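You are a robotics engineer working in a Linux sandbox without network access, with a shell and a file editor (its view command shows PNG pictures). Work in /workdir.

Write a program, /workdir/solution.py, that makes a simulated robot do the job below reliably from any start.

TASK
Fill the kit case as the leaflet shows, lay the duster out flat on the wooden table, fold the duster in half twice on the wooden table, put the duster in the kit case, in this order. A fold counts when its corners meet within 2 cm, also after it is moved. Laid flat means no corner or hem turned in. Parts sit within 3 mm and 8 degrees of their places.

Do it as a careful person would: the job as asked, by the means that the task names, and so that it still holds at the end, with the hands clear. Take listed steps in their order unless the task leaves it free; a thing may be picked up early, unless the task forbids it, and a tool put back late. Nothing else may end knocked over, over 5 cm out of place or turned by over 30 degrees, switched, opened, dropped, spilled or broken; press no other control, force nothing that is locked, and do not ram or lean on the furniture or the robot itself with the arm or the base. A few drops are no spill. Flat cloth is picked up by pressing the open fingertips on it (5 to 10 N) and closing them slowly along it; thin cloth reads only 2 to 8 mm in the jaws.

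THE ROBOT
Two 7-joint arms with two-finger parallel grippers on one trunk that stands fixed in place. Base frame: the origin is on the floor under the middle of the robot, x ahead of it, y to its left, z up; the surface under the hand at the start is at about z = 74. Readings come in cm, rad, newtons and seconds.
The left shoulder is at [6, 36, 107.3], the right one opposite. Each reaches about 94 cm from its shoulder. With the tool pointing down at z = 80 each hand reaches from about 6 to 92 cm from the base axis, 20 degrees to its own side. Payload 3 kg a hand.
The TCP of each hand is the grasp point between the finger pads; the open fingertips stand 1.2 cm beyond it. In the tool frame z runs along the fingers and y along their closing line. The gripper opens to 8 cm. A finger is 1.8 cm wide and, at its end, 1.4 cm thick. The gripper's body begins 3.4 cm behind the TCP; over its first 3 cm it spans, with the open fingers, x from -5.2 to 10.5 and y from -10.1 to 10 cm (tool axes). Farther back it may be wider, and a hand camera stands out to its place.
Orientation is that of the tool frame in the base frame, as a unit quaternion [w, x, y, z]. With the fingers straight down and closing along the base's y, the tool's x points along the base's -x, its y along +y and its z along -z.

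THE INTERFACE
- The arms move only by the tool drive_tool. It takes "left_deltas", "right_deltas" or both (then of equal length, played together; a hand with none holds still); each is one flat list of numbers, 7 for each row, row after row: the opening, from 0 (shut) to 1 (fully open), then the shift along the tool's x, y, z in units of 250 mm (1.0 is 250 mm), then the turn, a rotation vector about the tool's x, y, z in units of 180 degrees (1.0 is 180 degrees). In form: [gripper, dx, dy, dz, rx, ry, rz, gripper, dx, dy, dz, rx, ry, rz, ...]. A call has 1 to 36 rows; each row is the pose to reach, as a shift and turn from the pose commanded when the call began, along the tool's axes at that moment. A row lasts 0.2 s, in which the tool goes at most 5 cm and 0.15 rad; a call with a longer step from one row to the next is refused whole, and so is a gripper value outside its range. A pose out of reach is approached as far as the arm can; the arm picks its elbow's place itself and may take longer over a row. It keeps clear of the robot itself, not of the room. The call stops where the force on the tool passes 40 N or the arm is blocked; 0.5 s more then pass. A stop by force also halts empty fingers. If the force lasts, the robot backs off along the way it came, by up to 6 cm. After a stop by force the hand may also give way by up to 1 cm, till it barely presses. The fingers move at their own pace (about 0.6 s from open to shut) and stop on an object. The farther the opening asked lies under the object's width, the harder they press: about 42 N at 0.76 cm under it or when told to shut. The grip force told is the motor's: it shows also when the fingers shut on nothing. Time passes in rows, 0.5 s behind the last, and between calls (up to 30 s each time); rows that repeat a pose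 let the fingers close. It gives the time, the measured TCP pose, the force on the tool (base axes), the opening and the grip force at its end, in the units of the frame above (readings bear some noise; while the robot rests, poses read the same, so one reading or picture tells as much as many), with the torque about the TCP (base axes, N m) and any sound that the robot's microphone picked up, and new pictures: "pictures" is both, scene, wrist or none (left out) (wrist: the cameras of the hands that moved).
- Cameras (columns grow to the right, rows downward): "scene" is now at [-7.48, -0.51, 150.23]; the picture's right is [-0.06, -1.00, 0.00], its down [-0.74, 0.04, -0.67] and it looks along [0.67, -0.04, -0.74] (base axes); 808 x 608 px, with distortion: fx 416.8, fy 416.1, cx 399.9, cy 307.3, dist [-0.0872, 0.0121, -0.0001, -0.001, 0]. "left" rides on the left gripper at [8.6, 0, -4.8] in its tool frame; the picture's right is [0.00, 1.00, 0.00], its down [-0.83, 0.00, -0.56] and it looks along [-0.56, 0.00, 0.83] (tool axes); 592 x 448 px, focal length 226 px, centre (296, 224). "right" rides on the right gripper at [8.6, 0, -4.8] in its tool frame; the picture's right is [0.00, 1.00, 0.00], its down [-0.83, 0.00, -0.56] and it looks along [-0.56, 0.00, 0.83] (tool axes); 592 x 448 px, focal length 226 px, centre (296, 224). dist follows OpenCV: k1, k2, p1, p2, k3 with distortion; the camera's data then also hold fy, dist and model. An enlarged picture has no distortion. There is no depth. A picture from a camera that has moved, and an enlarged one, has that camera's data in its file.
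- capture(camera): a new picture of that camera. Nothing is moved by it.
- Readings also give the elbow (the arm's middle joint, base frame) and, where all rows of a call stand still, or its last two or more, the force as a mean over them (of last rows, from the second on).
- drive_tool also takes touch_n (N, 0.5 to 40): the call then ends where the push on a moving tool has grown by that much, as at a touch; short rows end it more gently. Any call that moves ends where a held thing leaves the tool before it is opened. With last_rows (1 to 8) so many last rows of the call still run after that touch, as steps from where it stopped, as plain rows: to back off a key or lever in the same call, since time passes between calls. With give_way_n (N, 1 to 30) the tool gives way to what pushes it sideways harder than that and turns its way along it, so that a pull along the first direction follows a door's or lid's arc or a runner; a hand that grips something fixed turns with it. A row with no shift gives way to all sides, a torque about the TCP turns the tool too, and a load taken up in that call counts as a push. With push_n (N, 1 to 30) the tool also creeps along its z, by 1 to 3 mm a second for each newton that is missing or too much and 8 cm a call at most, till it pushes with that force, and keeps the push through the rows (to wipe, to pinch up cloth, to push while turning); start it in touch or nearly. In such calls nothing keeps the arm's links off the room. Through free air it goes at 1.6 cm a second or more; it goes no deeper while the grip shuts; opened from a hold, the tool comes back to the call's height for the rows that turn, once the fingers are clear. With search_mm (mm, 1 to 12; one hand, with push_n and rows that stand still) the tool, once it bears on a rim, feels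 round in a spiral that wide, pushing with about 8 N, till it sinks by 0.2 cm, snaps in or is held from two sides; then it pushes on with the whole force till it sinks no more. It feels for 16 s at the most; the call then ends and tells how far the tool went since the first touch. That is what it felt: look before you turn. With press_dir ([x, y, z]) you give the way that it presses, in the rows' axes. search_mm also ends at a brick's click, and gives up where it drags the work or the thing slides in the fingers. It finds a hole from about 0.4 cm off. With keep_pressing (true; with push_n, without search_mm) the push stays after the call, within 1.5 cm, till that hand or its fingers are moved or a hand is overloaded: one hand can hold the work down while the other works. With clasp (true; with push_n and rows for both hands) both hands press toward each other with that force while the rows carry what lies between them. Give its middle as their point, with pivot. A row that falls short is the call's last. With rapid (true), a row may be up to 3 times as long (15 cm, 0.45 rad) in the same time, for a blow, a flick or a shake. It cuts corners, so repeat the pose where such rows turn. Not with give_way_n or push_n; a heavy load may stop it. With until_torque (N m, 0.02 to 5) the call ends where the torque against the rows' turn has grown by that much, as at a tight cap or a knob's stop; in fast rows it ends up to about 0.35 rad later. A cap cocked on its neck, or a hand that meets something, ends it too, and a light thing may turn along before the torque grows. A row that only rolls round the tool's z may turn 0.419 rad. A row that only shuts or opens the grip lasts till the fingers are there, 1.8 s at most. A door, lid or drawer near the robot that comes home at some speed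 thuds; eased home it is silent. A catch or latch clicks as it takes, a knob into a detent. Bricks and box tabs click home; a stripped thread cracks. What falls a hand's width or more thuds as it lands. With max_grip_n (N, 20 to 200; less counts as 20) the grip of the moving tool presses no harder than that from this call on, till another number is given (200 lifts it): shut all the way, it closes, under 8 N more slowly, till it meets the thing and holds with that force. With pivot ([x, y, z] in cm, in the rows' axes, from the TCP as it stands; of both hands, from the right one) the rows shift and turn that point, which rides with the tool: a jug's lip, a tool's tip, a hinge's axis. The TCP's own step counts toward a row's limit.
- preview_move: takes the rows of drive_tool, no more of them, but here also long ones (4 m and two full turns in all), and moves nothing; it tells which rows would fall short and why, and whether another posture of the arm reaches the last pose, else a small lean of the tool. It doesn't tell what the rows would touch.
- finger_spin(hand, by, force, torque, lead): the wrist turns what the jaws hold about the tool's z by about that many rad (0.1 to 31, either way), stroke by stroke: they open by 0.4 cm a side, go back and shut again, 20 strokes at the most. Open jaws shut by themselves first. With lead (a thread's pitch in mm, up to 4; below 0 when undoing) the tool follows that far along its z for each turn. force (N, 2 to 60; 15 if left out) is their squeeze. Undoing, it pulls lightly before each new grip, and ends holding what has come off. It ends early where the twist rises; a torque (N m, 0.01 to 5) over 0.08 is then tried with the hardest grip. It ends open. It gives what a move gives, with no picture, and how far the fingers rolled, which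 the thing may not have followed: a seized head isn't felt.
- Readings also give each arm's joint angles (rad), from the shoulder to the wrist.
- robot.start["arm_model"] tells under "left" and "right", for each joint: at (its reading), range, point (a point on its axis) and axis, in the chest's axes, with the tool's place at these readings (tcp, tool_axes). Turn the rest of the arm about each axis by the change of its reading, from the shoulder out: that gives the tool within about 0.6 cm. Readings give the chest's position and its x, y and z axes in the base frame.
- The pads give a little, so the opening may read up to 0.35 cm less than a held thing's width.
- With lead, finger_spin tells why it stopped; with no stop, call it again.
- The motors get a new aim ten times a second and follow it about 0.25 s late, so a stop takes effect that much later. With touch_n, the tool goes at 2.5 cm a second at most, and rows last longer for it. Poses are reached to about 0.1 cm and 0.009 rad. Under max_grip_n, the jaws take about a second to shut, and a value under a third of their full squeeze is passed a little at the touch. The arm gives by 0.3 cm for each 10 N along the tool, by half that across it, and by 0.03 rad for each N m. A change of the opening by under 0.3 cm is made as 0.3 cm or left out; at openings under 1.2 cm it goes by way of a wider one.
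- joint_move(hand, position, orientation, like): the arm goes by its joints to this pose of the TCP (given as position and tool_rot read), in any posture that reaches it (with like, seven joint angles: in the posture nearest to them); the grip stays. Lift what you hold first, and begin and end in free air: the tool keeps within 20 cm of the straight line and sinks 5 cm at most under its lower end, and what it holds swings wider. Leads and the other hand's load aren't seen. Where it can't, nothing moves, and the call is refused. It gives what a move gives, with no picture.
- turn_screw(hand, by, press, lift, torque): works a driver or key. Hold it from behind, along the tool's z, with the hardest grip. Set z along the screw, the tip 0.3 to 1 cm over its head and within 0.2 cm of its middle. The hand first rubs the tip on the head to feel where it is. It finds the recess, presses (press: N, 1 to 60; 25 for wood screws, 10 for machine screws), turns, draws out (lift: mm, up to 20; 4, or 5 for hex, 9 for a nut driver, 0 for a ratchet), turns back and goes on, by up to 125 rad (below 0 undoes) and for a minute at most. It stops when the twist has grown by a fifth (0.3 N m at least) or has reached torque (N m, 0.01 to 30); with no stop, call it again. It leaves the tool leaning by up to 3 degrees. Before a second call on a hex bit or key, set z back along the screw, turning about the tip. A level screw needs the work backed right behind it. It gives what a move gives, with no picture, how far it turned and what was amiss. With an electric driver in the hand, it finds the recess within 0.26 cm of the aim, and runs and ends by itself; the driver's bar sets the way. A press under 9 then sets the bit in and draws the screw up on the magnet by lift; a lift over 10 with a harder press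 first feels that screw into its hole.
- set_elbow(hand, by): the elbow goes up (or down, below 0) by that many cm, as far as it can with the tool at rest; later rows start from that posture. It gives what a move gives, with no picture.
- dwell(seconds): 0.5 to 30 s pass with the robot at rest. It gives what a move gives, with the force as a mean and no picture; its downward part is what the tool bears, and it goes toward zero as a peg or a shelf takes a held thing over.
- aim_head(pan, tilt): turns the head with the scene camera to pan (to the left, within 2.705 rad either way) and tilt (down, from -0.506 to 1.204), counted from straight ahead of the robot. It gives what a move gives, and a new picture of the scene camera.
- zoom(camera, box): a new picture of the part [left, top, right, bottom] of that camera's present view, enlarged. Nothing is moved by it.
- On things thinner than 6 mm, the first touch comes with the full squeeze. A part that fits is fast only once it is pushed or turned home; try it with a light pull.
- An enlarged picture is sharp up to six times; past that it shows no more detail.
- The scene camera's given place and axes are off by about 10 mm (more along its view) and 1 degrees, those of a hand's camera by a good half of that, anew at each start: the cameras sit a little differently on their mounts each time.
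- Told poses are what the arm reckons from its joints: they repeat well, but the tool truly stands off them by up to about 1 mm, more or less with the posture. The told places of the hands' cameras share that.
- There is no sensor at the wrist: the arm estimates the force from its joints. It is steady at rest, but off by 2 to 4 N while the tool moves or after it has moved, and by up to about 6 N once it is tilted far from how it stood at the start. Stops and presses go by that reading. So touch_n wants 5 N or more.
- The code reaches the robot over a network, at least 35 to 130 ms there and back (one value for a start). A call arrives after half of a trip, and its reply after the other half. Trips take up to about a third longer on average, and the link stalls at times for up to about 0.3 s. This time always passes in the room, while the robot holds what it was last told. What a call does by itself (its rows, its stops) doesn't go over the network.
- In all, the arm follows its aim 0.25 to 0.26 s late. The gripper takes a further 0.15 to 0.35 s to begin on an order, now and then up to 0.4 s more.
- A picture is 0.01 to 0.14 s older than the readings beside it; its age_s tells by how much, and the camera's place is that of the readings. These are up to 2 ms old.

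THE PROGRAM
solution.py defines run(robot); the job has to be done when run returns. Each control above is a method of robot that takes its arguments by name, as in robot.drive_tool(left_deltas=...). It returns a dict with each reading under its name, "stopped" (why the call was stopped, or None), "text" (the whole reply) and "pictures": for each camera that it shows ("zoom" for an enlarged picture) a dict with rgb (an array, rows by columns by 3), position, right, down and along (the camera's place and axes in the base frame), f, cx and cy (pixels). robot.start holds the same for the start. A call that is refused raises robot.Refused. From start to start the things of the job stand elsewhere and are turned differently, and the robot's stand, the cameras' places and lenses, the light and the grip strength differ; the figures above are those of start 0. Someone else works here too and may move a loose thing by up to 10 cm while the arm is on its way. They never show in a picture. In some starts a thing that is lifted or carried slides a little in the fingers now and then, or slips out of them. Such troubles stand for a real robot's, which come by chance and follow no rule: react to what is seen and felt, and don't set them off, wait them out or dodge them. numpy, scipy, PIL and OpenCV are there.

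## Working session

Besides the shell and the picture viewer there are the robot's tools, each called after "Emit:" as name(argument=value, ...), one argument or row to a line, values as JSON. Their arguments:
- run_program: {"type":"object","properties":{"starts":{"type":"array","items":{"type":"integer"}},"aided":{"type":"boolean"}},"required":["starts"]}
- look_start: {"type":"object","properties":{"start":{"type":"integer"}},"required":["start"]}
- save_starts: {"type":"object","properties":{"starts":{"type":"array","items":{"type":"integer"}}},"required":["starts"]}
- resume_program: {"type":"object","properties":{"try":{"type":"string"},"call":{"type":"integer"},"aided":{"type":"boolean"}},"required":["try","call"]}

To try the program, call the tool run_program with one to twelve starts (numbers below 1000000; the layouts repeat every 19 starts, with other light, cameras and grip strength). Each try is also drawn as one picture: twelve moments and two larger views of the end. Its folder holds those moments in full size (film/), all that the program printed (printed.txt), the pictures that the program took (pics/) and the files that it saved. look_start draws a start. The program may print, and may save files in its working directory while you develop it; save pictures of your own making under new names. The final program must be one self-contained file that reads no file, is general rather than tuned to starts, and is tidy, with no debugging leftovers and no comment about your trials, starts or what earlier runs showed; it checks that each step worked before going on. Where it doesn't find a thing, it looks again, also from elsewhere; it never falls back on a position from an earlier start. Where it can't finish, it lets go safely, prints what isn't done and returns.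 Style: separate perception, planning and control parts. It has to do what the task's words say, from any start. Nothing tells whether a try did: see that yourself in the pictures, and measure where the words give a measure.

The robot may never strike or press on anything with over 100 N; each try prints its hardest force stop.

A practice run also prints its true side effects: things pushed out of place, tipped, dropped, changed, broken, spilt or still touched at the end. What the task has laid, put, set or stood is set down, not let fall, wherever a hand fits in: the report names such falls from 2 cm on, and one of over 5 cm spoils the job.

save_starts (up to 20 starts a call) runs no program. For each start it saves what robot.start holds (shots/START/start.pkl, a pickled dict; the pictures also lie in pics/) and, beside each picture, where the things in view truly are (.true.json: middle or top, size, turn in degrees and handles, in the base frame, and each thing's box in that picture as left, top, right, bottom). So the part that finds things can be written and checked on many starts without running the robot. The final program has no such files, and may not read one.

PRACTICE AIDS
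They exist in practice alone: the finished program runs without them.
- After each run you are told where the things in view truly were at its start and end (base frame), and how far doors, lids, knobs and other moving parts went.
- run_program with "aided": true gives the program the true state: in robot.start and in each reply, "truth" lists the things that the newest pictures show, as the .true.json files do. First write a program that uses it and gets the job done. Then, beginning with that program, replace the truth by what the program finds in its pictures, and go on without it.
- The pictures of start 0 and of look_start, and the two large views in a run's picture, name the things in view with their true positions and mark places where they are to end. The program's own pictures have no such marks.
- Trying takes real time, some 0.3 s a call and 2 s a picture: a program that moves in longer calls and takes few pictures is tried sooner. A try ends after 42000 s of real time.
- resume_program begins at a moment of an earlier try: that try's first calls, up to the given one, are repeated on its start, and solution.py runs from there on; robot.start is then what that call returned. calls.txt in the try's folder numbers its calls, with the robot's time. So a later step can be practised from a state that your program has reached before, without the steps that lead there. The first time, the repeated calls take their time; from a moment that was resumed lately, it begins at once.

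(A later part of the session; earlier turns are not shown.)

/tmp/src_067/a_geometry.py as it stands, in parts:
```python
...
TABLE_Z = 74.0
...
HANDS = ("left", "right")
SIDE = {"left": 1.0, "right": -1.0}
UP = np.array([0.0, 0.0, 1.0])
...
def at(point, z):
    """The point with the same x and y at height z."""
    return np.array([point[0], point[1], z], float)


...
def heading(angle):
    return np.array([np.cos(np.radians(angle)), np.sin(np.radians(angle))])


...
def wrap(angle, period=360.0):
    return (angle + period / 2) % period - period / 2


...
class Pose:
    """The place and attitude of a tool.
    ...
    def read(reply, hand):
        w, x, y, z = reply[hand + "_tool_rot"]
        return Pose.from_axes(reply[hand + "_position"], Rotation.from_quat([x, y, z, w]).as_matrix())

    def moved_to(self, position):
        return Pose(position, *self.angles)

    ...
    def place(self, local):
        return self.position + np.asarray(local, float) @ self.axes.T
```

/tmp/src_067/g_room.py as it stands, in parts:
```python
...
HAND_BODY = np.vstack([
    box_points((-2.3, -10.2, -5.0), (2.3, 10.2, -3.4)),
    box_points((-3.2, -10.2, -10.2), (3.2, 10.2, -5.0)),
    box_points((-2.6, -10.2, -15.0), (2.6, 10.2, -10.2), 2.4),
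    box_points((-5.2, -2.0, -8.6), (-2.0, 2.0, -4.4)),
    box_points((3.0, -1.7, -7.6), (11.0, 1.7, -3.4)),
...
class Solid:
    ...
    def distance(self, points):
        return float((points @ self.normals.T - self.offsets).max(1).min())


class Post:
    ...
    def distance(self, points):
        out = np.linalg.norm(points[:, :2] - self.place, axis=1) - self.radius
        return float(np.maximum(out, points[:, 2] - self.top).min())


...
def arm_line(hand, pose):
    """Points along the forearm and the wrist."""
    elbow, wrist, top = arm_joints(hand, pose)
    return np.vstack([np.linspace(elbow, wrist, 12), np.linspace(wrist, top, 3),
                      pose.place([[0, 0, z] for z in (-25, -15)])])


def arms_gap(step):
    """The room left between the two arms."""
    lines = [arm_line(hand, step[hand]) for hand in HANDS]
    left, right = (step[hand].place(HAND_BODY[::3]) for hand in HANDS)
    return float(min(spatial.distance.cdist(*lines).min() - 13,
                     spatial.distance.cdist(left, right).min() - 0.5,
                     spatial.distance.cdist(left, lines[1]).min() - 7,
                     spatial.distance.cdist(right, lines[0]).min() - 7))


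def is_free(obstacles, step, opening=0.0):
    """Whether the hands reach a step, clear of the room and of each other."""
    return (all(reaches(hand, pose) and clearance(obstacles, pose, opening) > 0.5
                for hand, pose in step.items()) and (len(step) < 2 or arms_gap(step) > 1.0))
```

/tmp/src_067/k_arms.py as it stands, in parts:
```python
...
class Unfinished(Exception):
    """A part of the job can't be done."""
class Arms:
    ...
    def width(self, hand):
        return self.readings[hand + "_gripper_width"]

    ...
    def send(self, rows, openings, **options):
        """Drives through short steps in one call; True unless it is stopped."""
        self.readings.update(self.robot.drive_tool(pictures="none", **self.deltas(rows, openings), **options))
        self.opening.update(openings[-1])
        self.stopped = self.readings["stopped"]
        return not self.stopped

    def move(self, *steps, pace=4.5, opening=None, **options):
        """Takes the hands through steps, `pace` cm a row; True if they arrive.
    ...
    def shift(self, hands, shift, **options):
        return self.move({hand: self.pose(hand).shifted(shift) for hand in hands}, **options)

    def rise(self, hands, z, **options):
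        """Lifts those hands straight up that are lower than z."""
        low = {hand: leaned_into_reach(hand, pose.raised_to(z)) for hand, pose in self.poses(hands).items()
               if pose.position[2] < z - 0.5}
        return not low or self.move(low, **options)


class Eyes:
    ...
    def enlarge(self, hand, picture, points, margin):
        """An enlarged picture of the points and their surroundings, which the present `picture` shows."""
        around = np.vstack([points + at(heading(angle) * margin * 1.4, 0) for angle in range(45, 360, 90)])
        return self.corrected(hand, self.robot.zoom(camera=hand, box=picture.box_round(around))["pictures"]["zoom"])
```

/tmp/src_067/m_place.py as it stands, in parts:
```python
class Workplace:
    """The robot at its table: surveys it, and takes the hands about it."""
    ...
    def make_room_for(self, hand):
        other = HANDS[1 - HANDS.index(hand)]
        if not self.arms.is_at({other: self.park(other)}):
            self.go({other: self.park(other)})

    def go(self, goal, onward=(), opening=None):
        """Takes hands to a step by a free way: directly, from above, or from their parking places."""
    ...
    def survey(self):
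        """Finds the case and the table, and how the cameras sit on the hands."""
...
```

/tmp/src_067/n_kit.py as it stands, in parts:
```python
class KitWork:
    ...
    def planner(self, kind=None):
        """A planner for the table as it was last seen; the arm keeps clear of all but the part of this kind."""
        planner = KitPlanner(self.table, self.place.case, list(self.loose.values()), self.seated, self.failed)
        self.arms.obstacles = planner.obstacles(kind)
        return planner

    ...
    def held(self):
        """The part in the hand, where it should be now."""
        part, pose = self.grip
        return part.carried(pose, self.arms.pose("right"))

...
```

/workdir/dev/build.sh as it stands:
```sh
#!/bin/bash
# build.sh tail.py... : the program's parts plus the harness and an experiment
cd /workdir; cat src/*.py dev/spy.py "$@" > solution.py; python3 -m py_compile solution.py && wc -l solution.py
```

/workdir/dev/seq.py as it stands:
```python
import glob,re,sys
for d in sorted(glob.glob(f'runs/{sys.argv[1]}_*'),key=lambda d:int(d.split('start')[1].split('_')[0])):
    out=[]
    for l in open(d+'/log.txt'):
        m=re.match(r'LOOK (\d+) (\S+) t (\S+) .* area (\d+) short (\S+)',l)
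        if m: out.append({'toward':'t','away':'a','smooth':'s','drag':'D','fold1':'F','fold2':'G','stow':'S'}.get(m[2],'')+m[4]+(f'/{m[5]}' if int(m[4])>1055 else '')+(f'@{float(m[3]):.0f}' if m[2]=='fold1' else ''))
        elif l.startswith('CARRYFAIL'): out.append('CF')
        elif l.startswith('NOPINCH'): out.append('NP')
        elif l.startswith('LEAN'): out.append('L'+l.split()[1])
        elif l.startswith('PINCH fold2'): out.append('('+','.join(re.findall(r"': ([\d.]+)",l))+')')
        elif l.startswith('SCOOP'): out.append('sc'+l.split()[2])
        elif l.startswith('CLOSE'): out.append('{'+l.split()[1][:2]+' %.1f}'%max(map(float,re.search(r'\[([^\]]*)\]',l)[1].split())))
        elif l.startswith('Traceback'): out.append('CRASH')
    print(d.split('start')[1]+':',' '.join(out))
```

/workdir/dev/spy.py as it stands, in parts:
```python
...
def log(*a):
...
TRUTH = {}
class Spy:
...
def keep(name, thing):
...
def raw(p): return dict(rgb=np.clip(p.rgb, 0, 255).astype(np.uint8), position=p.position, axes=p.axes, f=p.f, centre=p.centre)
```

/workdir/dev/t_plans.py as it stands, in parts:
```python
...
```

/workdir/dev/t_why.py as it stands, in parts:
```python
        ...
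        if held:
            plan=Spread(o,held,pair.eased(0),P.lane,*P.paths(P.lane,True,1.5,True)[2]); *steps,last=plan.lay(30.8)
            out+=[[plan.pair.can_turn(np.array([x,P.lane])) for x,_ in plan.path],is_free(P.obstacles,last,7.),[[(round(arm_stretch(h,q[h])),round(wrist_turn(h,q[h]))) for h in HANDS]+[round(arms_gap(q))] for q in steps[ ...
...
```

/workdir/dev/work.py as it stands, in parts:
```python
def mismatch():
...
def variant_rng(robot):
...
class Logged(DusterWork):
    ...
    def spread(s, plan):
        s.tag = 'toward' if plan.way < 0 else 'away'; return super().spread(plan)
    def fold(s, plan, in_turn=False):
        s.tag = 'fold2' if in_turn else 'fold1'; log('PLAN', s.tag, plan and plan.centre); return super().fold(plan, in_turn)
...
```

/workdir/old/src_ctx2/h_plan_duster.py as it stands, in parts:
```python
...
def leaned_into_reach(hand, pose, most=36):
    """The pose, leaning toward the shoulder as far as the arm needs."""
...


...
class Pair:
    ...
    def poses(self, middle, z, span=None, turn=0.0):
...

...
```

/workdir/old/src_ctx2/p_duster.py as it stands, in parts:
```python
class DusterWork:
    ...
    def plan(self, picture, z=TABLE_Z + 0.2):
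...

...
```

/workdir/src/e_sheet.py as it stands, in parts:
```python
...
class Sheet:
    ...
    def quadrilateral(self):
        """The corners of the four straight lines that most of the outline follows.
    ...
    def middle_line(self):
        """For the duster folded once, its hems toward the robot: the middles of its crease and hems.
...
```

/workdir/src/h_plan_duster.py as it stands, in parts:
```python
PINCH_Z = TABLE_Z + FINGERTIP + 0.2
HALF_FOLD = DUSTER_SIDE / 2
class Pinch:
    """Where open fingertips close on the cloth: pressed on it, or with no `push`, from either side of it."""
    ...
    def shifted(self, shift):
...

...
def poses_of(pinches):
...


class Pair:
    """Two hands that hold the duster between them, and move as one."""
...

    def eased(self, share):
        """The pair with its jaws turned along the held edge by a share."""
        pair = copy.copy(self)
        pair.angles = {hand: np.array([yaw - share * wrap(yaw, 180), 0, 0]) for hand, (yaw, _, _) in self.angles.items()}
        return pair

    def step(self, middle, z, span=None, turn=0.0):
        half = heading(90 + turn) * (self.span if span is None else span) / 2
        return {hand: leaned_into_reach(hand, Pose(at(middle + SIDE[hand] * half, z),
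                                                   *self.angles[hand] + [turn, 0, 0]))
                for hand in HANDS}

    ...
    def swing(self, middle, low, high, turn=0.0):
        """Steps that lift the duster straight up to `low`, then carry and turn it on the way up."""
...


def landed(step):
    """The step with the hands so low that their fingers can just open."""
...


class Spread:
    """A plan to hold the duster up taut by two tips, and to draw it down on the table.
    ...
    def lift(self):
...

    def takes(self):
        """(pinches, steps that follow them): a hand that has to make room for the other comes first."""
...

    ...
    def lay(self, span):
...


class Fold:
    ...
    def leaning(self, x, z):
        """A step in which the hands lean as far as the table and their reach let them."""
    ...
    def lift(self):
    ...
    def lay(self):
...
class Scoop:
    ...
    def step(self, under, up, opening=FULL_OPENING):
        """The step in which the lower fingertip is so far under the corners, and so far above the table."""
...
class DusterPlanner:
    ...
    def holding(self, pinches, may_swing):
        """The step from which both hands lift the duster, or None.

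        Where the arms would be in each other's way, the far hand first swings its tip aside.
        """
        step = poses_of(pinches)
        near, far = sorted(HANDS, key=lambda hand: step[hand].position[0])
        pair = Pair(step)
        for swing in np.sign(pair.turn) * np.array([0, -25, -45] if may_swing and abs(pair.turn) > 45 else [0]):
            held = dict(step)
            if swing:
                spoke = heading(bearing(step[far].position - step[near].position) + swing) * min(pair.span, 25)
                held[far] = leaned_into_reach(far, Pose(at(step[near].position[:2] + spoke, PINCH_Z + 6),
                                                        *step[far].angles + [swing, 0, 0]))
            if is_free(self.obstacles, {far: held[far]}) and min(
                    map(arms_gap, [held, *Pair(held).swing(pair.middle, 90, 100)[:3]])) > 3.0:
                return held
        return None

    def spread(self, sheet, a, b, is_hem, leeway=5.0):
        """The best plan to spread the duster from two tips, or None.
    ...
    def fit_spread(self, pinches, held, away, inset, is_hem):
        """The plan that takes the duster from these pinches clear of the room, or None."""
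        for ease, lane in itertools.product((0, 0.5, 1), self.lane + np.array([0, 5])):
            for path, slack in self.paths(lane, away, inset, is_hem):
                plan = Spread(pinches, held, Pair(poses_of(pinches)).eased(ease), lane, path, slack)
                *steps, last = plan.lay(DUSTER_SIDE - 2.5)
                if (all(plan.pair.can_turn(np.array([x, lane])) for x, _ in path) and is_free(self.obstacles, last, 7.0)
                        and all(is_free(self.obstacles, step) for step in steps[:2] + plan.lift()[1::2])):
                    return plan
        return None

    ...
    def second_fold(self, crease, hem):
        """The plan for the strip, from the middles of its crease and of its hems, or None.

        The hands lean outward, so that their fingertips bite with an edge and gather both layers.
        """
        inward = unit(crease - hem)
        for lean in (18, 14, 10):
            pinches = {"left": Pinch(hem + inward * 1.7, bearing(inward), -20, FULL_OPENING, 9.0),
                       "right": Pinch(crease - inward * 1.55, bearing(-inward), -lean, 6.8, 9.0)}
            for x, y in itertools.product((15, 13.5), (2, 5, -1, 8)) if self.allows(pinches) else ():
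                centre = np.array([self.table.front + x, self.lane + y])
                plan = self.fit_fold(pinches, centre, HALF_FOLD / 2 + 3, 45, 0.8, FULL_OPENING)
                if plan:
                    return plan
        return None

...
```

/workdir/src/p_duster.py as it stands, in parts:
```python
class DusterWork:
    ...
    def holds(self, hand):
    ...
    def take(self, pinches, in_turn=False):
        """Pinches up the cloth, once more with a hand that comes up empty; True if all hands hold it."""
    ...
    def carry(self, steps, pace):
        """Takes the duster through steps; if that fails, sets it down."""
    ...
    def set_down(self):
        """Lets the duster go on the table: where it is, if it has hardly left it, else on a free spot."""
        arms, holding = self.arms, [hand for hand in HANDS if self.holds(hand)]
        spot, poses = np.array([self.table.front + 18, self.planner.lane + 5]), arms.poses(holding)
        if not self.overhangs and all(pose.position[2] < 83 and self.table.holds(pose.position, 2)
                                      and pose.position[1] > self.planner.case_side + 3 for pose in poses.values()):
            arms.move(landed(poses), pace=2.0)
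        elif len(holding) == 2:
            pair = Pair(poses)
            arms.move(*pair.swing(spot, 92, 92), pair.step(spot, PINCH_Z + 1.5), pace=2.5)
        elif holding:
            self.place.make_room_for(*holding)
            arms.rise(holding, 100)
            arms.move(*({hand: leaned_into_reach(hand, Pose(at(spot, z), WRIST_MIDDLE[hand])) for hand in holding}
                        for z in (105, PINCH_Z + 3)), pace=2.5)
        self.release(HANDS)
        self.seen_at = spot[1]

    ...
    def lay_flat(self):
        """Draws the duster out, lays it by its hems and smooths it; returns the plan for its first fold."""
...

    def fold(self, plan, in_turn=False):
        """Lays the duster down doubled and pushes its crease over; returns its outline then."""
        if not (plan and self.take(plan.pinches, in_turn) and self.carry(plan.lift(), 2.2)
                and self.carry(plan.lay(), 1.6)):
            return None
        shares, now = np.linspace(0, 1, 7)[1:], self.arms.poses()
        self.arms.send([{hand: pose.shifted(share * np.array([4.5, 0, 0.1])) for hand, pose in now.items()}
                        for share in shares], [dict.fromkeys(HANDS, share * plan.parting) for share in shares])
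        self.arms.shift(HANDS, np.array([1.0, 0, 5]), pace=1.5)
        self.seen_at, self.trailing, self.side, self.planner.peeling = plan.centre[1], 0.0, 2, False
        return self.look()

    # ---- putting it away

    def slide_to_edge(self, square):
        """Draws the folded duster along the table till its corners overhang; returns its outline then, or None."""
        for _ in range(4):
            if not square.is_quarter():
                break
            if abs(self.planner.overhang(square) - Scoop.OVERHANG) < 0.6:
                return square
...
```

```bash
cd /workdir && python3 - <<'E'
p='src/h_plan_duster.py'; s=open(p).read()
a=s.index('    def eased(self, share):'); b=s.index('    def step(self, middle, z')
s=s[:a]+'''    def splayed(self, angle):
        """The pair with upright hands, whose jaws close at this angle to the held edge, mirroring each other."""
        pair = copy.copy(self)
        pair.angles = {hand: np.array([yaw - wrap(yaw - SIDE[hand] * angle, 180), 0, 0])
                       for hand, (yaw, _, _) in self.angles.items()}
        return pair

'''+s[b:]
s=s.replace("for ease, lane in itertools.product((0, 0.5, 1), self.lane + np.array([0, 5])):","for splay, lane in itertools.product((45, 25, 60, 0), self.lane + np.array([0, 5])):")
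s=s.replace("plan = Spread(pinches, held, Pair(poses_of(pinches)).eased(ease), lane, path, slack)","plan = Spread(pinches, held, Pair(poses_of(pinches)).splayed(splay if away else -splay), lane, path, slack)")
s=s.replace("np.array([0, -25, -45] if may_swing and abs(pair.turn) > 45 else [0])","np.array([0, -25, -45, -60] if may_swing and abs(pair.turn) > 40 else [0])")
s=s.replace("min(pair.span, 25)","min(pair.span + 1, 25)")
s=s.replace("""            if is_free(self.obstacles, {far: held[far]}) and min(
                    map(arms_gap, [held, *Pair(held).swing(pair.middle, 90, 100)[:3]])) > 3.0:
""","""            if is_free(self.obstacles, {far: held[far]}) and all(
                    arms_gap(step, 2.5) > 0.6 for step in (held, *Pair(held).swing(pair.middle, 90, 100)[:3])):
""")
open(p,'w').write(s)
p='src/g_room.py'; s=open(p).read()
a=s.index('def arms_gap(step):'); b=s.index('def is_free(')
s=s[:a]+'''def arms_gap(step, spare=0.0):
    """The room left between the two hands, and between the arms with so much to spare."""
    lines = [arm_line(hand, step[hand]) for hand in HANDS]
    left, right = (step[hand].place(HAND_BODY[::3]) for hand in HANDS)
    return float(min(spatial.distance.cdist(*lines).min() - 13 - spare,
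                     spatial.distance.cdist(left, right).min() - 0.5,
                     spatial.distance.cdist(left, lines[1]).min() - 7 - spare,
                     spatial.distance.cdist(right, lines[0]).min() - 7 - spare))


'''+s[b:]
open(p,'w').write(s)
E
sed -i 's/pair.eased(0)/pair.splayed(45)/' dev/t_why.py
python3 dev/t_plans.py 3 > /tmp/o.txt; awk '/no|None, None\)/ || $NF>1.5' /tmp/o.txt; wc -l /tmp/o.txt
```

```text
066_4/15 30 away 553 [(-1, [None, ('r', 8)], None, None)] 0.6
066_8/16 30 toward 829 [('no', -1), (1, [None, None], 2, 62)] 2.2
067_10/23 35 toward 359 [('no', 0)] 1.1
067_15/09 25 away 822 [('no', -1), ('no', -1), (1, [None, ('l', 8)], 2, 62)] 3.9
067_2/12 30 toward 592 [('no', 1), (0, [None, None], 1, -5)] 2.0
067_2/15 30 away 773 [('no', 1), (-1, [None, None], 2, -48)] 1.1
067_3/04 40 away 431 [(1, [('l', 8), None], None, None)] 0.5
067_3/13 40 away 901 [('no', 1), (-1, [None, ('r', 4)], 2, -46)] 0.6
87 /tmp/o.txt
```

```bash
cd /workdir && python3 - <<'E'
p='src/h_plan_duster.py'; s=open(p).read()
s=s.replace('Pinch(hem + inward * 1.7,','Pinch(hem + inward * 1.6,')
open(p,'w').write(s)
p='src/p_duster.py'; s=open(p).read()
a=s.index('    def fold(self, plan, in_turn=False):'); b=s.index('    # ---- putting it away')
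s=s[:a]+'''    def push_over(self, plan, length=4.5):
        """Opens the jaws on the move, so that the crease falls forward."""
        shares, now = np.linspace(0, 1, 7)[1:], self.arms.poses()
        self.arms.send([{hand: pose.shifted(share * np.array([length, 0, 0.1])) for hand, pose in now.items()}
                        for share in shares], [dict.fromkeys(HANDS, share * plan.parting) for share in shares])
        self.arms.shift(HANDS, np.array([1.0, 0, 5]), pace=1.5)

    def fold(self, plan, in_turn=False):
        """Lays the duster down doubled and pushes its crease over; returns its outline then."""
        self.trailing, self.side, self.planner.peeling = 0.0, 2, False
        if not (plan and self.take(plan.pinches, in_turn) and self.carry(plan.lift(), 2.2)
                and self.carry(plan.lay(), 1.6)):
            return None
        self.push_over(plan)
        self.seen_at = plan.centre[1]
        return self.look()

'''+s[b:]
open(p,'w').write(s)
p='dev/work.py'; s=open(p).read()
s=s.replace("""        s.tag = 'toward' if plan.way < 0 else 'away'; return super().spread(plan)
""","""        s.tag = 'toward' if plan.way < 0 else 'away'; log('LAY', s.tag, 'turn', round(Pair(poses_of(plan.pinches)).turn), 'takes', len(plan.takes()), 'slack', plan.slack, 'peel', s.planner.peeling, {h: a[0].round() for h, a in plan.pair.angles.items()})
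        return super().spread(plan)
    def lay_by_hem(s, sheet, most):
        s.tag = 'fetch'; return super().lay_by_hem(sheet, most)
""")
open(p,'w').write(s)
p='dev/seq.py'; s=open(p).read()
s=s.replace("'smooth':'s',","'smooth':'s','fetch':'f',").replace("        elif l.startswith('CARRYFAIL')","        elif l.startswith('LAY'): w=l.split(); out.append('['+w[3]+('*' if w[5]=='2' else '')+('p' if w[9]=='True' else '')+(f'~{w[7]}' if w[7]!='0' else '')+']')\n        elif l.startswith('CARRYFAIL')").replace("' '.join(out))","' '.join(out).replace('] ',']'))")
open(p,'w').write(s)
E
cat > dev/d6.py <<'E'
def lay_variant(plan, name):
    z = PINCH_Z + HALF_FOLD - plan.gathered; F = plan.front; end = plan.centre + [HALF_FOLD / 2 - plan.gathered + 0.7, 0]
    way = dict(std=[(F - .5, z - 3.5), (F + 4, z - 3.5), (F + 9, z - 3.5)], entry=[(F - 2, z + 3), (F - 2, z - 7.5), (F + 3, z - 7.5), (F + 6.5, z - 4), (F + 9, z - 3.5)],
               deep=[(F - 2, z + 3), (F - 2, z - 6.5), (F + 5, z - 6.5), (F + 12, z - 6.5)], none=[(F + 4, z + 1), (F + 7, z - .3)])[name]
    return [plan.leaning(*p) for p in (*way[:-1], *np.linspace(way[-1], (end[0], PINCH_Z + .9), 6)[:-1])] + [landed(plan.pair.step(end, PINCH_Z))]
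class Trial(Logged):
    limit = 1000; shots = 0
    def look(s, z=TABLE_Z + 0.2):
        if s.arms.readings['time'] > s.limit and not s.tag.startswith(('fold', 'stow')): raise Unfinished('time')
        return super().look(z)
    def phase(s, name):
        s.arms.robot.capture(camera='scene'); log('PHASE', name, TRUTH['duster']['own_corners'], [s.arms.width(h) for h in HANDS], 'call', s.arms.robot.n)
    def push_over(s, plan, length=4.5):
        if s.tag == 'fold1': length = float(s.rng.choice((4.5, 6.0))); log('OVER', length)
        return super().push_over(plan, length)
    def fold(s, plan, in_turn=False):
        if not (in_turn and plan): return super().fold(plan, in_turn)
        s.tag = 'fold2'; s.trailing, s.side, s.planner.peeling = 0.0, 2, False
        if not (s.take(plan.pinches, True) and s.carry(plan.lift(), 2.2)): return None
        for k, name in enumerate(s.rng.permutation(['std', 'entry', 'deep', 'none'])):
            if k and not s.carry(plan.lift()[-3:], 2.2): return None
            s.phase('hang')
            if not s.carry(lay_variant(plan, name), 1.6): return None
            s.phase(name)
        s.push_over(plan); s.seen_at = plan.centre[1]
        return s.look()
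    def closeups(s, sheet, hand, tag, views, z):
        corner = at(sheet.quadrilateral()[2], z); out = []; s.place.make_room_for(hand)
        for way, elevation, distance, pitch in views:
            eye = corner - at(heading(way), 0) * distance * np.cos(np.radians(elevation)) + UP * distance * np.sin(np.radians(elevation))
            pose = leaned_into_reach(hand, Pose((0, 0, 0), way, pitch).moved_to(eye - Pose((0, 0, 0), way, pitch).place([8.6, 0, -4.8])))
            if not s.place.go({hand: pose}, opening=8): log('NOVIEW', way, elevation); continue
            pic = s.eyes.look(hand); out.append(raw(s.eyes.enlarge(hand, pic, corner[None] + [1, -1, 0], 4.0)))
        s.shots += 1; keep(f'close{s.shots:02d}_{tag}', dict(pictures=out, truth=TRUTH['duster'], corner=corner, front=s.table.front, case=(*s.place.case.middle, s.place.case.yaw)))
        log('CLOSE', tag, s.shots, mismatch(), TRUTH['duster']['own_corners'], 'call', s.arms.robot.n); s.arms.rise([hand], 90)
def run(robot):
    robot = Spy(robot)
    try:
        place = Workplace(robot); place.survey(); log('SURVEY', robot.time); t = Trial(place); t.rng = variant_rng(robot)
        while robot.time < t.limit - 100:
            sheet = t.fold(t.lay_flat()); line = sheet and sheet.middle_line()
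            if line:
                sheet = t.fold(t.planner.second_fold(*line), in_turn=True) or t.look()
                if sheet.area < 340: t.closeups(sheet, 'left', 'table', ((-15, 45, 16, 0), (-75, 45, 16, 0), (-45, 20, 19, -10)), 74.5)
            t.tag = 'unfold'
        print('done')
    except Unfinished as e: print('unfinished', e)
    except Exception: log(traceback.format_exc()); print('crashed')
E
dev/build.sh dev/work.py dev/d6.py; grep -n "eased\|\.first\b\|touch_z\|\.last\b\|peel(\|unfold(\|hem_plans" src/*.py; sed -n '/def holds/,/^$/p' src/d_table.py
```

```text
2624 solution.py
    def holds(self, points, margin=0.0):
        low, high = np.array([self.front, self.right]), np.array([self.back, self.left])
        return np.all((points[..., :2] > low + margin) & (points[..., :2] < high - margin), axis=-1)
```

```bash
cd /workdir && python3 - <<'E'
p='src/p_duster.py'; s=open(p).read()
s=s.replace('''        if not self.overhangs and all(pose.position[2] < 83 and self.table.holds(pose.position, 2)
                                      and pose.position[1] > self.planner.case_side + 3 for pose in poses.values()):
            arms.move(landed(poses), pace=2.0)
''','''        if holding and not self.overhangs and all(
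                pose.position[2] < 83 and self.table.holds(pose.position, 2)
                and pose.position[1] > self.planner.case_side + 3 for pose in poses.values()):
            arms.move(landed(poses), pace=2.0)
''')
open(p,'w').write(s)
E
dev/build.sh dev/work.py dev/d6.py
```

```text
2625 solution.py
```

Emit:
run_program(
  starts=[0,1,2,3,4,5,6,7,8,9,12,15],
  aided=true,
)

```text
start 0: the program ran to its end; ended at 1009 s after 500 calls; force stops 0; side effects: none; picture: runs/068_start0/film.png
truly, at the start (base frame, cm): contact fluid bottle middle [50.6, -56.9, 78.3], turned -3.0 degrees; swab tube middle [69.2, -50.6, 78.3], turned 2.0 degrees; polish tin middle [42.2, -56.1, 76.8], turned 97.0 degrees; dust brush middle [64.4, -53.1, 77.8], turned -86.0 degrees; cleaning cartridge middle [83.7, -44.5, 77.3], turned -151.0 degrees; duster middle [63.3, 26.4, 76.1], its own corners [[58.1, 19.7, 74.2], [51.3, 28.1, 74.8], [67.1, 22.5, 79.4], [64.8, 20.5, 74.1]], 21% lying open; wooden table top [70.0, -6.5, 74.0], turned 90.0 degrees; kit case top [50.7, -34.0, 74.4], turned 90.0 degrees; leaflet middle [87.5, -15.6, 87.3], turned -93.0 degrees; kit case middle [55.0, -34.0, 76.0], turned -90.0 degrees
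truly, at the end (base frame, cm): contact fluid bottle middle [50.6, -56.9, 78.3], turned -3.0 degrees; swab tube middle [69.2, -50.6, 78.3], turned 2.0 degrees; polish tin middle [42.2, -56.1, 76.8], turned 97.0 degrees; dust brush middle [64.4, -53.1, 77.8], turned -86.0 degrees; cleaning cartridge middle [83.7, -44.5, 77.3], turned -151.0 degrees; duster middle [58.3, 2.9, 74.9], its own corners [[44.1, 4.8, 74.2], [47.7, -10.2, 75.7], [70.4, -10.4, 74.1], [65.8, 6.1, 75.0]], 43% lying open; wooden table top [70.0, -6.5, 74.0], turned 90.0 degrees; kit case top [50.7, -34.0, 74.4], turned 90.0 degrees; leaflet middle [87.5, -15.6, 87.3], turned -93.0 degrees; kit case middle [55.0, -34.0, 76.0], turned -90.0 degrees
unfinished time

start 1: the program ran to its end; ended at 1044 s after 524 calls; force stops 1, the hardest at 40 N; side effects: none; picture: runs/068_start1/film.png
truly, at the start (base frame, cm): contact fluid bottle middle [61.5, -61.2, 78.3], turned -57.0 degrees; swab tube middle [52.5, -67.8, 78.3], turned -130.0 degrees; polish tin middle [45.0, -66.7, 76.8], turned 165.0 degrees; dust brush middle [52.0, -62.2, 77.8], turned -112.0 degrees; cleaning cartridge middle [63.4, -66.7, 77.3], turned -12.0 degrees; duster middle [62.5, 19.4, 76.2], its own corners [[62.4, 13.8, 74.1], [51.6, 16.0, 74.1], [65.2, 17.0, 79.5], [71.6, 14.5, 74.1]], 21% lying open; wooden table top [70.0, -16.5, 74.0], turned 90.0 degrees; kit case top [50.7, -44.0, 74.4], turned 90.0 degrees
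truly, at the end (base frame, cm): contact fluid bottle middle [61.5, -61.2, 78.3], turned -57.0 degrees; swab tube middle [52.5, -67.8, 78.3], turned -130.0 degrees; polish tin middle [45.0, -66.7, 76.8], turned 165.0 degrees; dust brush middle [52.0, -62.2, 77.8], turned -112.0 degrees; cleaning cartridge middle [63.4, -66.7, 77.3], turned -12.0 degrees; duster middle [50.1, -1.7, 74.8], its own corners [[66.1, 0.6, 74.1], [48.3, -16.8, 74.1], [59.1, 0.6, 75.2], [48.3, 17.3, 74.1]], 51% lying open; wooden table top [70.0, -16.5, 74.0], turned 90.0 degrees; kit case top [50.7, -44.0, 74.4], turned 90.0 degrees; kit case middle [55.0, -44.0, 76.0], turned -90.0 degrees; grey supply plug middle [56.0, 50.9, 74.6], turned -180.0 degrees; grey supply plug middle [66.0, 48.9, 74.6], turned -180.0 degrees; leaflet middle [85.7, -35.5, 87.3], turned -83.0 degrees; white phono plug middle [61.0, 60.0, 74.6], turned -180.0 degrees
unfinished time

start 2: the program ran to its end; ended at 1129 s after 583 calls; force stops 3, the hardest at 53 N; side effects: none; picture: runs/068_start2/film.png
truly, at the start (base frame, cm): contact fluid bottle middle [45.0, -57.0, 78.3], turned -132.0 degrees; swab tube middle [70.4, -60.9, 78.3], turned -67.0 degrees; polish tin middle [76.8, -51.9, 76.8], turned -117.0 degrees; dust brush middle [58.1, -61.4, 77.8], turned -55.0 degrees; cleaning cartridge middle [45.8, -64.0, 77.3], turned -150.0 degrees; duster middle [53.9, 13.9, 76.3], its own corners [[52.9, 7.3, 74.1], [42.3, 11.8, 74.1], [56.3, 11.0, 80.0], [65.8, 10.7, 74.1]], 21% lying open; wooden table top [65.0, -11.5, 74.0], turned 90.0 degrees; kit case top [45.7, -39.0, 74.4], turned 90.0 degrees; leaflet middle [78.6, -15.1, 87.3], turned -84.0 degrees; kit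 case middle [50.0, -39.0, 76.0], turned -90.0 degrees
truly, at the end (base frame, cm): contact fluid bottle middle [45.0, -57.0, 78.3], turned -132.0 degrees; swab tube middle [70.4, -60.9, 78.3], turned -67.0 degrees; polish tin middle [76.8, -51.9, 76.8], turned -117.0 degrees; dust brush middle [58.1, -61.4, 77.8], turned -55.0 degrees; cleaning cartridge middle [45.8, -64.0, 77.3], turned -150.0 degrees; duster middle [44.1, 2.1, 74.5], its own corners [[35.2, 9.5, 74.1], [35.5, 9.7, 74.9], [37.6, 11.5, 74.7], [36.9, 9.2, 74.1]], 27% lying open; wooden table top [65.0, -11.5, 74.0], turned 90.0 degrees; kit case top [45.7, -39.0, 74.4], turned 90.0 degrees
done

start 3: the program ran to its end; ended at 1049 s after 527 calls; force stops 0; side effects: none; picture: runs/068_start3/film.png
truly, at the start (base frame, cm): contact fluid bottle middle [63.5, -51.5, 78.3], turned -150.0 degrees; swab tube middle [58.4, -43.5, 78.3], turned -45.0 degrees; polish tin middle [91.9, -31.8, 76.8], turned -74.0 degrees; dust brush middle [57.1, -49.9, 77.8], turned -62.0 degrees; cleaning cartridge middle [48.5, -53.0, 77.3], turned 149.0 degrees; duster middle [61.0, 26.1, 76.1], its own corners [[58.7, 19.7, 74.1], [49.6, 27.2, 74.1], [65.3, 23.2, 79.4], [67.6, 18.2, 74.1]], 22% lying open; wooden table top [75.0, -1.5, 74.0], turned 90.0 degrees; kit case top [55.7, -29.0, 74.4], turned 90.0 degrees; kit case middle [60.0, -29.0, 76.0], turned -90.0 degrees
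truly, at the end (base frame, cm): contact fluid bottle middle [63.5, -51.5, 78.3], turned -150.0 degrees; swab tube middle [58.4, -43.5, 78.3], turned -45.0 degrees; polish tin middle [91.9, -31.8, 76.8], turned -74.0 degrees; dust brush middle [57.1, -49.9, 77.8], turned -62.0 degrees; cleaning cartridge middle [48.5, -53.0, 77.3], turned 149.0 degrees; duster middle [46.4, -7.1, 73.4], its own corners [[38.3, -4.0, 59.1], [37.6, -9.6, 75.6], [69.6, -8.4, 75.4], [42.5, -12.0, 74.1]], 27% lying open; wooden table top [75.0, -1.5, 74.0], turned 90.0 degrees; kit case top [55.7, -29.0, 74.4], turned 90.0 degrees; kit case middle [60.0, -29.0, 76.0], turned -90.0 degrees; leaflet middle [91.2, -0.5, 87.3], turned -102.0 degrees; grey supply plug middle [71.0, 63.9, 74.6], turned -180.0 degrees
unfinished time

start 4: the program ran to its end; ended at 1002 s after 586 calls; force stops 3, the hardest at 64 N; side effects: none; picture: runs/068_start4/film.png
truly, at the start (base frame, cm): contact fluid bottle middle [46.1, -61.3, 78.3], turned -86.0 degrees; swab tube middle [65.8, -58.1, 78.3], turned 113.0 degrees; polish tin middle [38.8, -61.4, 76.8], turned 128.0 degrees; dust brush middle [46.2, -54.9, 77.8], turned -90.0 degrees; cleaning cartridge middle [74.5, -60.2, 77.3], turned 81.0 degrees; duster middle [58.6, 15.0, 75.9], its own corners [[55.3, 8.7, 74.1], [46.8, 16.4, 74.7], [61.1, 11.7, 78.4], [67.6, 7.0, 74.5]], 22% lying open; wooden table top [65.0, -11.5, 74.0], turned 90.0 degrees; kit case top [45.7, -39.0, 74.4], turned 90.0 degrees; leaflet middle [77.6, -9.7, 87.3], turned -90.0 degrees; kit case middle [50.0, -39.0, 76.0], turned -90.0 degrees
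truly, at the end (base frame, cm): contact fluid bottle middle [46.1, -61.3, 78.3], turned -86.0 degrees; swab tube middle [65.8, -58.1, 78.3], turned 113.0 degrees; polish tin middle [38.8, -61.4, 76.8], turned 128.0 degrees; dust brush middle [46.2, -54.9, 77.8], turned -90.0 degrees; cleaning cartridge middle [74.5, -60.2, 77.3], turned 81.0 degrees; duster middle [47.7, 9.5, 75.2], its own corners [[50.2, -6.0, 74.8], [42.7, 7.9, 74.1], [46.3, 31.3, 75.1], [41.1, 1.5, 74.1]], 30% lying open; wooden table top [65.0, -11.5, 74.0], turned 90.0 degrees; kit case top [45.7, -39.0, 74.4], turned 90.0 degrees; grey supply plug middle [51.0, 55.9, 74.6], turned -180.0 degrees; grey supply plug middle [61.0, 53.9, 74.6], turned -180.0 degrees; leaflet middle [77.6, -9.7, 87.3], turned -90.0 degrees; white phono plug middle [56.0, 65.0, 74.6], turned -180.0 degrees; red phono plug middle [46.0, 69.0, 74.6], turned -180.0 degrees; kit case middle [50.0, -39.0, 76.0], turned -90.0 degrees; yellow phono plug middle [66.0, 68.0, 74.6], turned -180.0 degrees
unfinished time

start 5: the program ran to its end; ended at 1127 s after 589 calls; force stops 0; side effects: none; picture: runs/068_start5/film.png
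truly, at the start (base frame, cm): contact fluid bottle middle [42.9, -75.0, 78.3], turned 29.0 degrees; swab tube middle [37.5, -67.2, 78.3], turned -101.0 degrees; polish tin middle [79.7, -67.6, 76.8], turned -94.0 degrees; dust brush middle [48.9, -69.4, 77.8], turned -101.0 degrees; cleaning cartridge middle [69.4, -71.5, 77.3], turned -70.0 degrees; duster middle [59.5, 15.6, 76.4], its own corners [[56.2, 10.4, 74.1], [48.2, 18.0, 74.1], [62.5, 12.9, 80.1], [63.0, 8.5, 74.1]], 20% lying open; wooden table top [65.0, -21.5, 74.0], turned 90.0 degrees; kit case top [45.7, -49.0, 74.4], turned 90.0 degrees
truly, at the end (base frame, cm): contact fluid bottle middle [42.9, -75.0, 78.3], turned 29.0 degrees; swab tube middle [37.5, -67.2, 78.3], turned -101.0 degrees; polish tin middle [79.7, -67.6, 76.8], turned -94.0 degrees; dust brush middle [48.9, -69.4, 77.8], turned -101.0 degrees; cleaning cartridge middle [69.4, -71.5, 77.3], turned -70.0 degrees; duster middle [45.6, 1.3, 74.6], its own corners [[37.4, 8.5, 74.8], [35.8, 5.8, 74.1], [36.7, 8.6, 74.4], [37.4, 8.1, 74.2]], 25% lying open; wooden table top [65.0, -21.5, 74.0], turned 90.0 degrees; kit case top [45.7, -49.0, 74.4], turned 90.0 degrees
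done

start 6: the program ran to its end; ended at 1044 s after 557 calls; force stops 1, the hardest at 40 N; side effects: none; picture: runs/068_start6/film.png
truly, at the start (base frame, cm): contact fluid bottle middle [81.4, -53.9, 78.3], turned -150.0 degrees; swab tube middle [53.0, -52.8, 78.3], turned 63.0 degrees; polish tin middle [65.0, -51.5, 76.8], turned -90.0 degrees; dust brush middle [59.9, -44.9, 77.8], turned -106.0 degrees; cleaning cartridge middle [81.2, -42.0, 77.3], turned 61.0 degrees; duster middle [69.0, 32.7, 76.3], its own corners [[65.5, 28.8, 74.4], [56.9, 30.0, 74.6], [72.0, 30.8, 79.5], [80.8, 29.2, 74.1]], 22% lying open; wooden table top [75.0, -1.5, 74.0], turned 90.0 degrees; kit case top [55.7, -29.0, 74.4], turned 90.0 degrees; kit case middle [60.0, -29.0, 76.0], turned -90.0 degrees; leaflet middle [92.5, -11.2, 87.3], turned -92.0 degrees
truly, at the end (base frame, cm): contact fluid bottle middle [81.4, -53.9, 78.3], turned -150.0 degrees; swab tube middle [53.0, -52.8, 78.3], turned 63.0 degrees; polish tin middle [65.0, -51.5, 76.8], turned -90.0 degrees; dust brush middle [59.9, -44.9, 77.8], turned -106.0 degrees; cleaning cartridge middle [81.2, -42.0, 77.3], turned 61.0 degrees; duster middle [60.0, 11.3, 74.4], its own corners [[75.3, -6.2, 74.6], [42.2, -3.1, 74.1], [46.7, 30.2, 74.4], [74.7, 18.7, 75.4]], 87% lying open; wooden table top [75.0, -1.5, 74.0], turned 90.0 degrees; kit case top [55.7, -29.0, 74.4], turned 90.0 degrees; leaflet middle [92.5, -11.2, 87.3], turned -92.0 degrees; kit case middle [60.0, -29.0, 76.0], turned -90.0 degrees; grey supply plug middle [71.0, 63.9, 74.6], turned -180.0 degrees
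unfinished time

start 7: the program ran to its end; ended at 976 s after 461 calls; force stops 0; side effects: none; picture: runs/068_start7/film.png
truly, at the start (base frame, cm): contact fluid bottle middle [87.7, -38.9, 78.3], turned 146.0 degrees; swab tube middle [84.2, -49.2, 78.3], turned 1.0 degrees; polish tin middle [84.4, -56.4, 76.8], turned 124.0 degrees; dust brush middle [65.5, -50.1, 77.8], turned -85.0 degrees; cleaning cartridge middle [68.4, -58.9, 77.3], turned -150.0 degrees; duster middle [76.7, 29.7, 76.1], its own corners [[73.7, 25.4, 74.1], [65.5, 32.1, 74.1], [76.0, 27.1, 79.3], [83.0, 18.0, 74.1]], 24% lying open; wooden table top [80.0, -6.5, 74.0], turned 90.0 degrees; kit case top [60.7, -34.0, 74.4], turned 90.0 degrees; kit case middle [65.0, -34.0, 76.0], turned -90.0 degrees
truly, at the end (base frame, cm): contact fluid bottle middle [87.7, -38.9, 78.3], turned 146.0 degrees; swab tube middle [84.2, -49.2, 78.3], turned 1.0 degrees; polish tin middle [84.4, -56.4, 76.8], turned 124.0 degrees; dust brush middle [65.5, -50.1, 77.8], turned -85.0 degrees; cleaning cartridge middle [68.4, -58.9, 77.3], turned -150.0 degrees; duster middle [60.2, 1.9, 74.6], its own corners [[50.0, 6.2, 74.4], [52.7, 8.6, 74.5], [52.7, 9.7, 74.1], [52.6, 10.3, 74.5]], 27% lying open; wooden table top [80.0, -6.5, 74.0], turned 90.0 degrees; kit case top [60.7, -34.0, 74.4], turned 90.0 degrees
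done

start 8: the program ran to its end; ended at 1034 s after 537 calls; force stops 3, the hardest at 52 N; side effects: none; picture: runs/068_start8/film.png
truly, at the start (base frame, cm): contact fluid bottle middle [61.4, -52.0, 78.3], turned 59.0 degrees; swab tube middle [69.1, -49.1, 78.3], turned -98.0 degrees; polish tin middle [75.4, -35.1, 76.8], turned -173.0 degrees; dust brush middle [47.6, -47.9, 77.8], turned -123.0 degrees; cleaning cartridge middle [37.8, -46.7, 77.3], turned -95.0 degrees; duster middle [61.7, 25.6, 76.2], its own corners [[57.2, 21.5, 74.1], [50.8, 31.9, 74.1], [62.4, 22.9, 78.6], [67.3, 16.1, 74.1]], 23% lying open; wooden table top [65.0, -1.5, 74.0], turned 90.0 degrees; kit case top [45.7, -29.0, 74.4], turned 90.0 degrees; kit case middle [50.0, -29.0, 76.0], turned -90.0 degrees; leaflet middle [82.7, -3.2, 87.3], turned -85.0 degrees
truly, at the end (base frame, cm): contact fluid bottle middle [61.4, -52.0, 78.3], turned 59.0 degrees; swab tube middle [69.1, -49.1, 78.3], turned -98.0 degrees; polish tin middle [75.4, -35.1, 76.8], turned -173.0 degrees; dust brush middle [47.6, -47.9, 77.8], turned -123.0 degrees; cleaning cartridge middle [37.8, -46.7, 77.3], turned -95.0 degrees; duster middle [50.2, 6.5, 74.3], its own corners [[66.1, 22.4, 74.1], [35.9, 19.0, 74.1], [34.9, -10.2, 75.0], [66.5, -8.7, 75.0]], 90% lying open; wooden table top [65.0, -1.5, 74.0], turned 90.0 degrees; kit case top [45.7, -29.0, 74.4], turned 90.0 degrees; leaflet middle [82.7, -3.2, 87.3], turned -85.0 degrees; kit case middle [50.0, -29.0, 76.0], turned -90.0 degrees; grey supply plug middle [61.0, 63.9, 74.6], turned -180.0 degrees
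unfinished time

start 9: the program ran to its end; ended at 1007 s after 582 calls; force stops 0; side effects: duster is still touched; picture: runs/068_start9/film.png
truly, at the start (base frame, cm): contact fluid bottle middle [84.0, -58.7, 78.3], turned 156.0 degrees; swab tube middle [80.0, -47.0, 78.3], turned -41.0 degrees; polish tin middle [80.8, -40.2, 76.8], turned -7.0 degrees; dust brush middle [71.0, -48.4, 77.8], turned -66.0 degrees; cleaning cartridge middle [54.0, -55.4, 77.3], turned 122.0 degrees; duster middle [62.0, 27.8, 76.2], its own corners [[60.0, 21.7, 74.1], [50.9, 27.5, 74.5], [62.5, 25.3, 80.5], [67.3, 19.5, 74.1]], 22% lying open; wooden table top [75.0, -6.5, 74.0], turned 90.0 degrees; kit case top [55.7, -34.0, 74.4], turned 90.0 degrees; kit case middle [60.0, -34.0, 76.0], turned -90.0 degrees
truly, at the end (base frame, cm): contact fluid bottle middle [84.0, -58.7, 78.3], turned 156.0 degrees; swab tube middle [80.0, -47.0, 78.3], turned -41.0 degrees; polish tin middle [80.8, -40.2, 76.8], turned -7.0 degrees; dust brush middle [71.0, -48.4, 77.8], turned -66.0 degrees; cleaning cartridge middle [54.0, -55.4, 77.3], turned 122.0 degrees; duster middle [57.6, 0.5, 75.3], its own corners [[47.1, -12.0, 74.8], [48.9, 14.7, 74.4], [64.0, 2.6, 75.3], [62.7, 2.5, 77.2]], 37% lying open; wooden table top [75.0, -6.5, 74.0], turned 90.0 degrees; kit case top [55.7, -34.0, 74.4], turned 90.0 degrees; kit case middle [60.0, -34.0, 76.0], turned -90.0 degrees; leaflet middle [96.8, -19.4, 87.3], turned -94.0 degrees
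unfinished time

start 12: the program ran to its end; ended at 1027 s after 594 calls; force stops 0; side effects: none; picture: runs/068_start12/film.png
truly, at the start (base frame, cm): contact fluid bottle middle [55.8, -57.5, 78.3], turned -1.0 degrees; swab tube middle [45.2, -54.2, 78.3], turned 139.0 degrees; polish tin middle [76.1, -45.5, 76.8], turned -103.0 degrees; dust brush middle [50.9, -59.1, 77.8], turned -118.0 degrees; cleaning cartridge middle [63.1, -54.4, 77.3], turned 39.0 degrees; duster middle [54.5, 15.4, 76.2], its own corners [[50.3, 10.3, 74.1], [43.9, 20.7, 74.1], [56.3, 12.1, 78.9], [61.0, 3.2, 74.1]], 23% lying open; wooden table top [65.0, -11.5, 74.0], turned 90.0 degrees; kit case top [45.7, -39.0, 74.4], turned 90.0 degrees; kit case middle [50.0, -39.0, 76.0], turned -90.0 degrees; leaflet middle [79.1, -12.0, 87.3], turned -87.0 degrees
truly, at the end (base frame, cm): contact fluid bottle middle [55.8, -57.5, 78.3], turned -1.0 degrees; swab tube middle [45.2, -54.2, 78.3], turned 139.0 degrees; polish tin middle [76.1, -45.5, 76.8], turned -103.0 degrees; dust brush middle [50.9, -59.1, 77.8], turned -118.0 degrees; cleaning cartridge middle [63.1, -54.4, 77.3], turned 39.0 degrees; duster middle [54.4, 2.0, 74.8], its own corners [[51.4, 19.7, 74.1], [54.9, 12.0, 75.5], [62.4, -18.6, 76.1], [39.9, -9.0, 75.1]], 60% lying open; wooden table top [65.0, -11.5, 74.0], turned 90.0 degrees; kit case top [45.7, -39.0, 74.4], turned 90.0 degrees; leaflet middle [79.1, -12.0, 87.3], turned -87.0 degrees; kit case middle [50.0, -39.0, 76.0], turned -90.0 degrees; grey supply plug middle [61.0, 53.9, 74.6], turned -180.0 degrees; grey supply plug middle [51.0, 55.9, 74.6], turned -180.0 degrees
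unfinished time

start 15: the program ran to its end; ended at 909 s after 449 calls; force stops 1, the hardest at 52 N; side effects: none; picture: runs/068_start15/film.png
truly, at the start (base frame, cm): contact fluid bottle middle [69.9, -41.8, 78.3], turned 125.0 degrees; swab tube middle [64.2, -39.6, 78.3], turned 54.0 degrees; polish tin middle [51.5, -57.0, 76.8], turned -15.0 degrees; dust brush middle [43.1, -51.0, 77.8], turned -65.0 degrees; cleaning cartridge middle [33.4, -51.1, 77.3], turned -24.0 degrees; duster middle [54.4, 27.2, 76.1], its own corners [[51.0, 23.1, 74.1], [42.4, 29.6, 74.1], [59.0, 24.9, 78.6], [62.6, 19.3, 74.1]], 23% lying open; wooden table top [60.0, -6.5, 74.0], turned 90.0 degrees; kit case top [40.7, -34.0, 74.4], turned 90.0 degrees; leaflet middle [75.6, -5.7, 87.3], turned -80.0 degrees; kit case middle [45.0, -34.0, 76.0], turned -90.0 degrees
truly, at the end (base frame, cm): contact fluid bottle middle [69.9, -41.8, 78.3], turned 125.0 degrees; swab tube middle [64.2, -39.6, 78.3], turned 54.0 degrees; polish tin middle [51.5, -57.0, 76.8], turned -15.0 degrees; dust brush middle [43.1, -51.0, 77.8], turned -65.0 degrees; cleaning cartridge middle [33.4, -51.1, 77.3], turned -24.0 degrees; duster middle [40.1, 2.8, 74.5], its own corners [[32.5, 9.7, 75.0], [34.1, 12.5, 74.1], [32.3, 12.4, 74.4], [32.2, 9.1, 75.1]], 28% lying open; wooden table top [60.0, -6.5, 74.0], turned 90.0 degrees; kit case top [40.7, -34.0, 74.4], turned 90.0 degrees
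done
```

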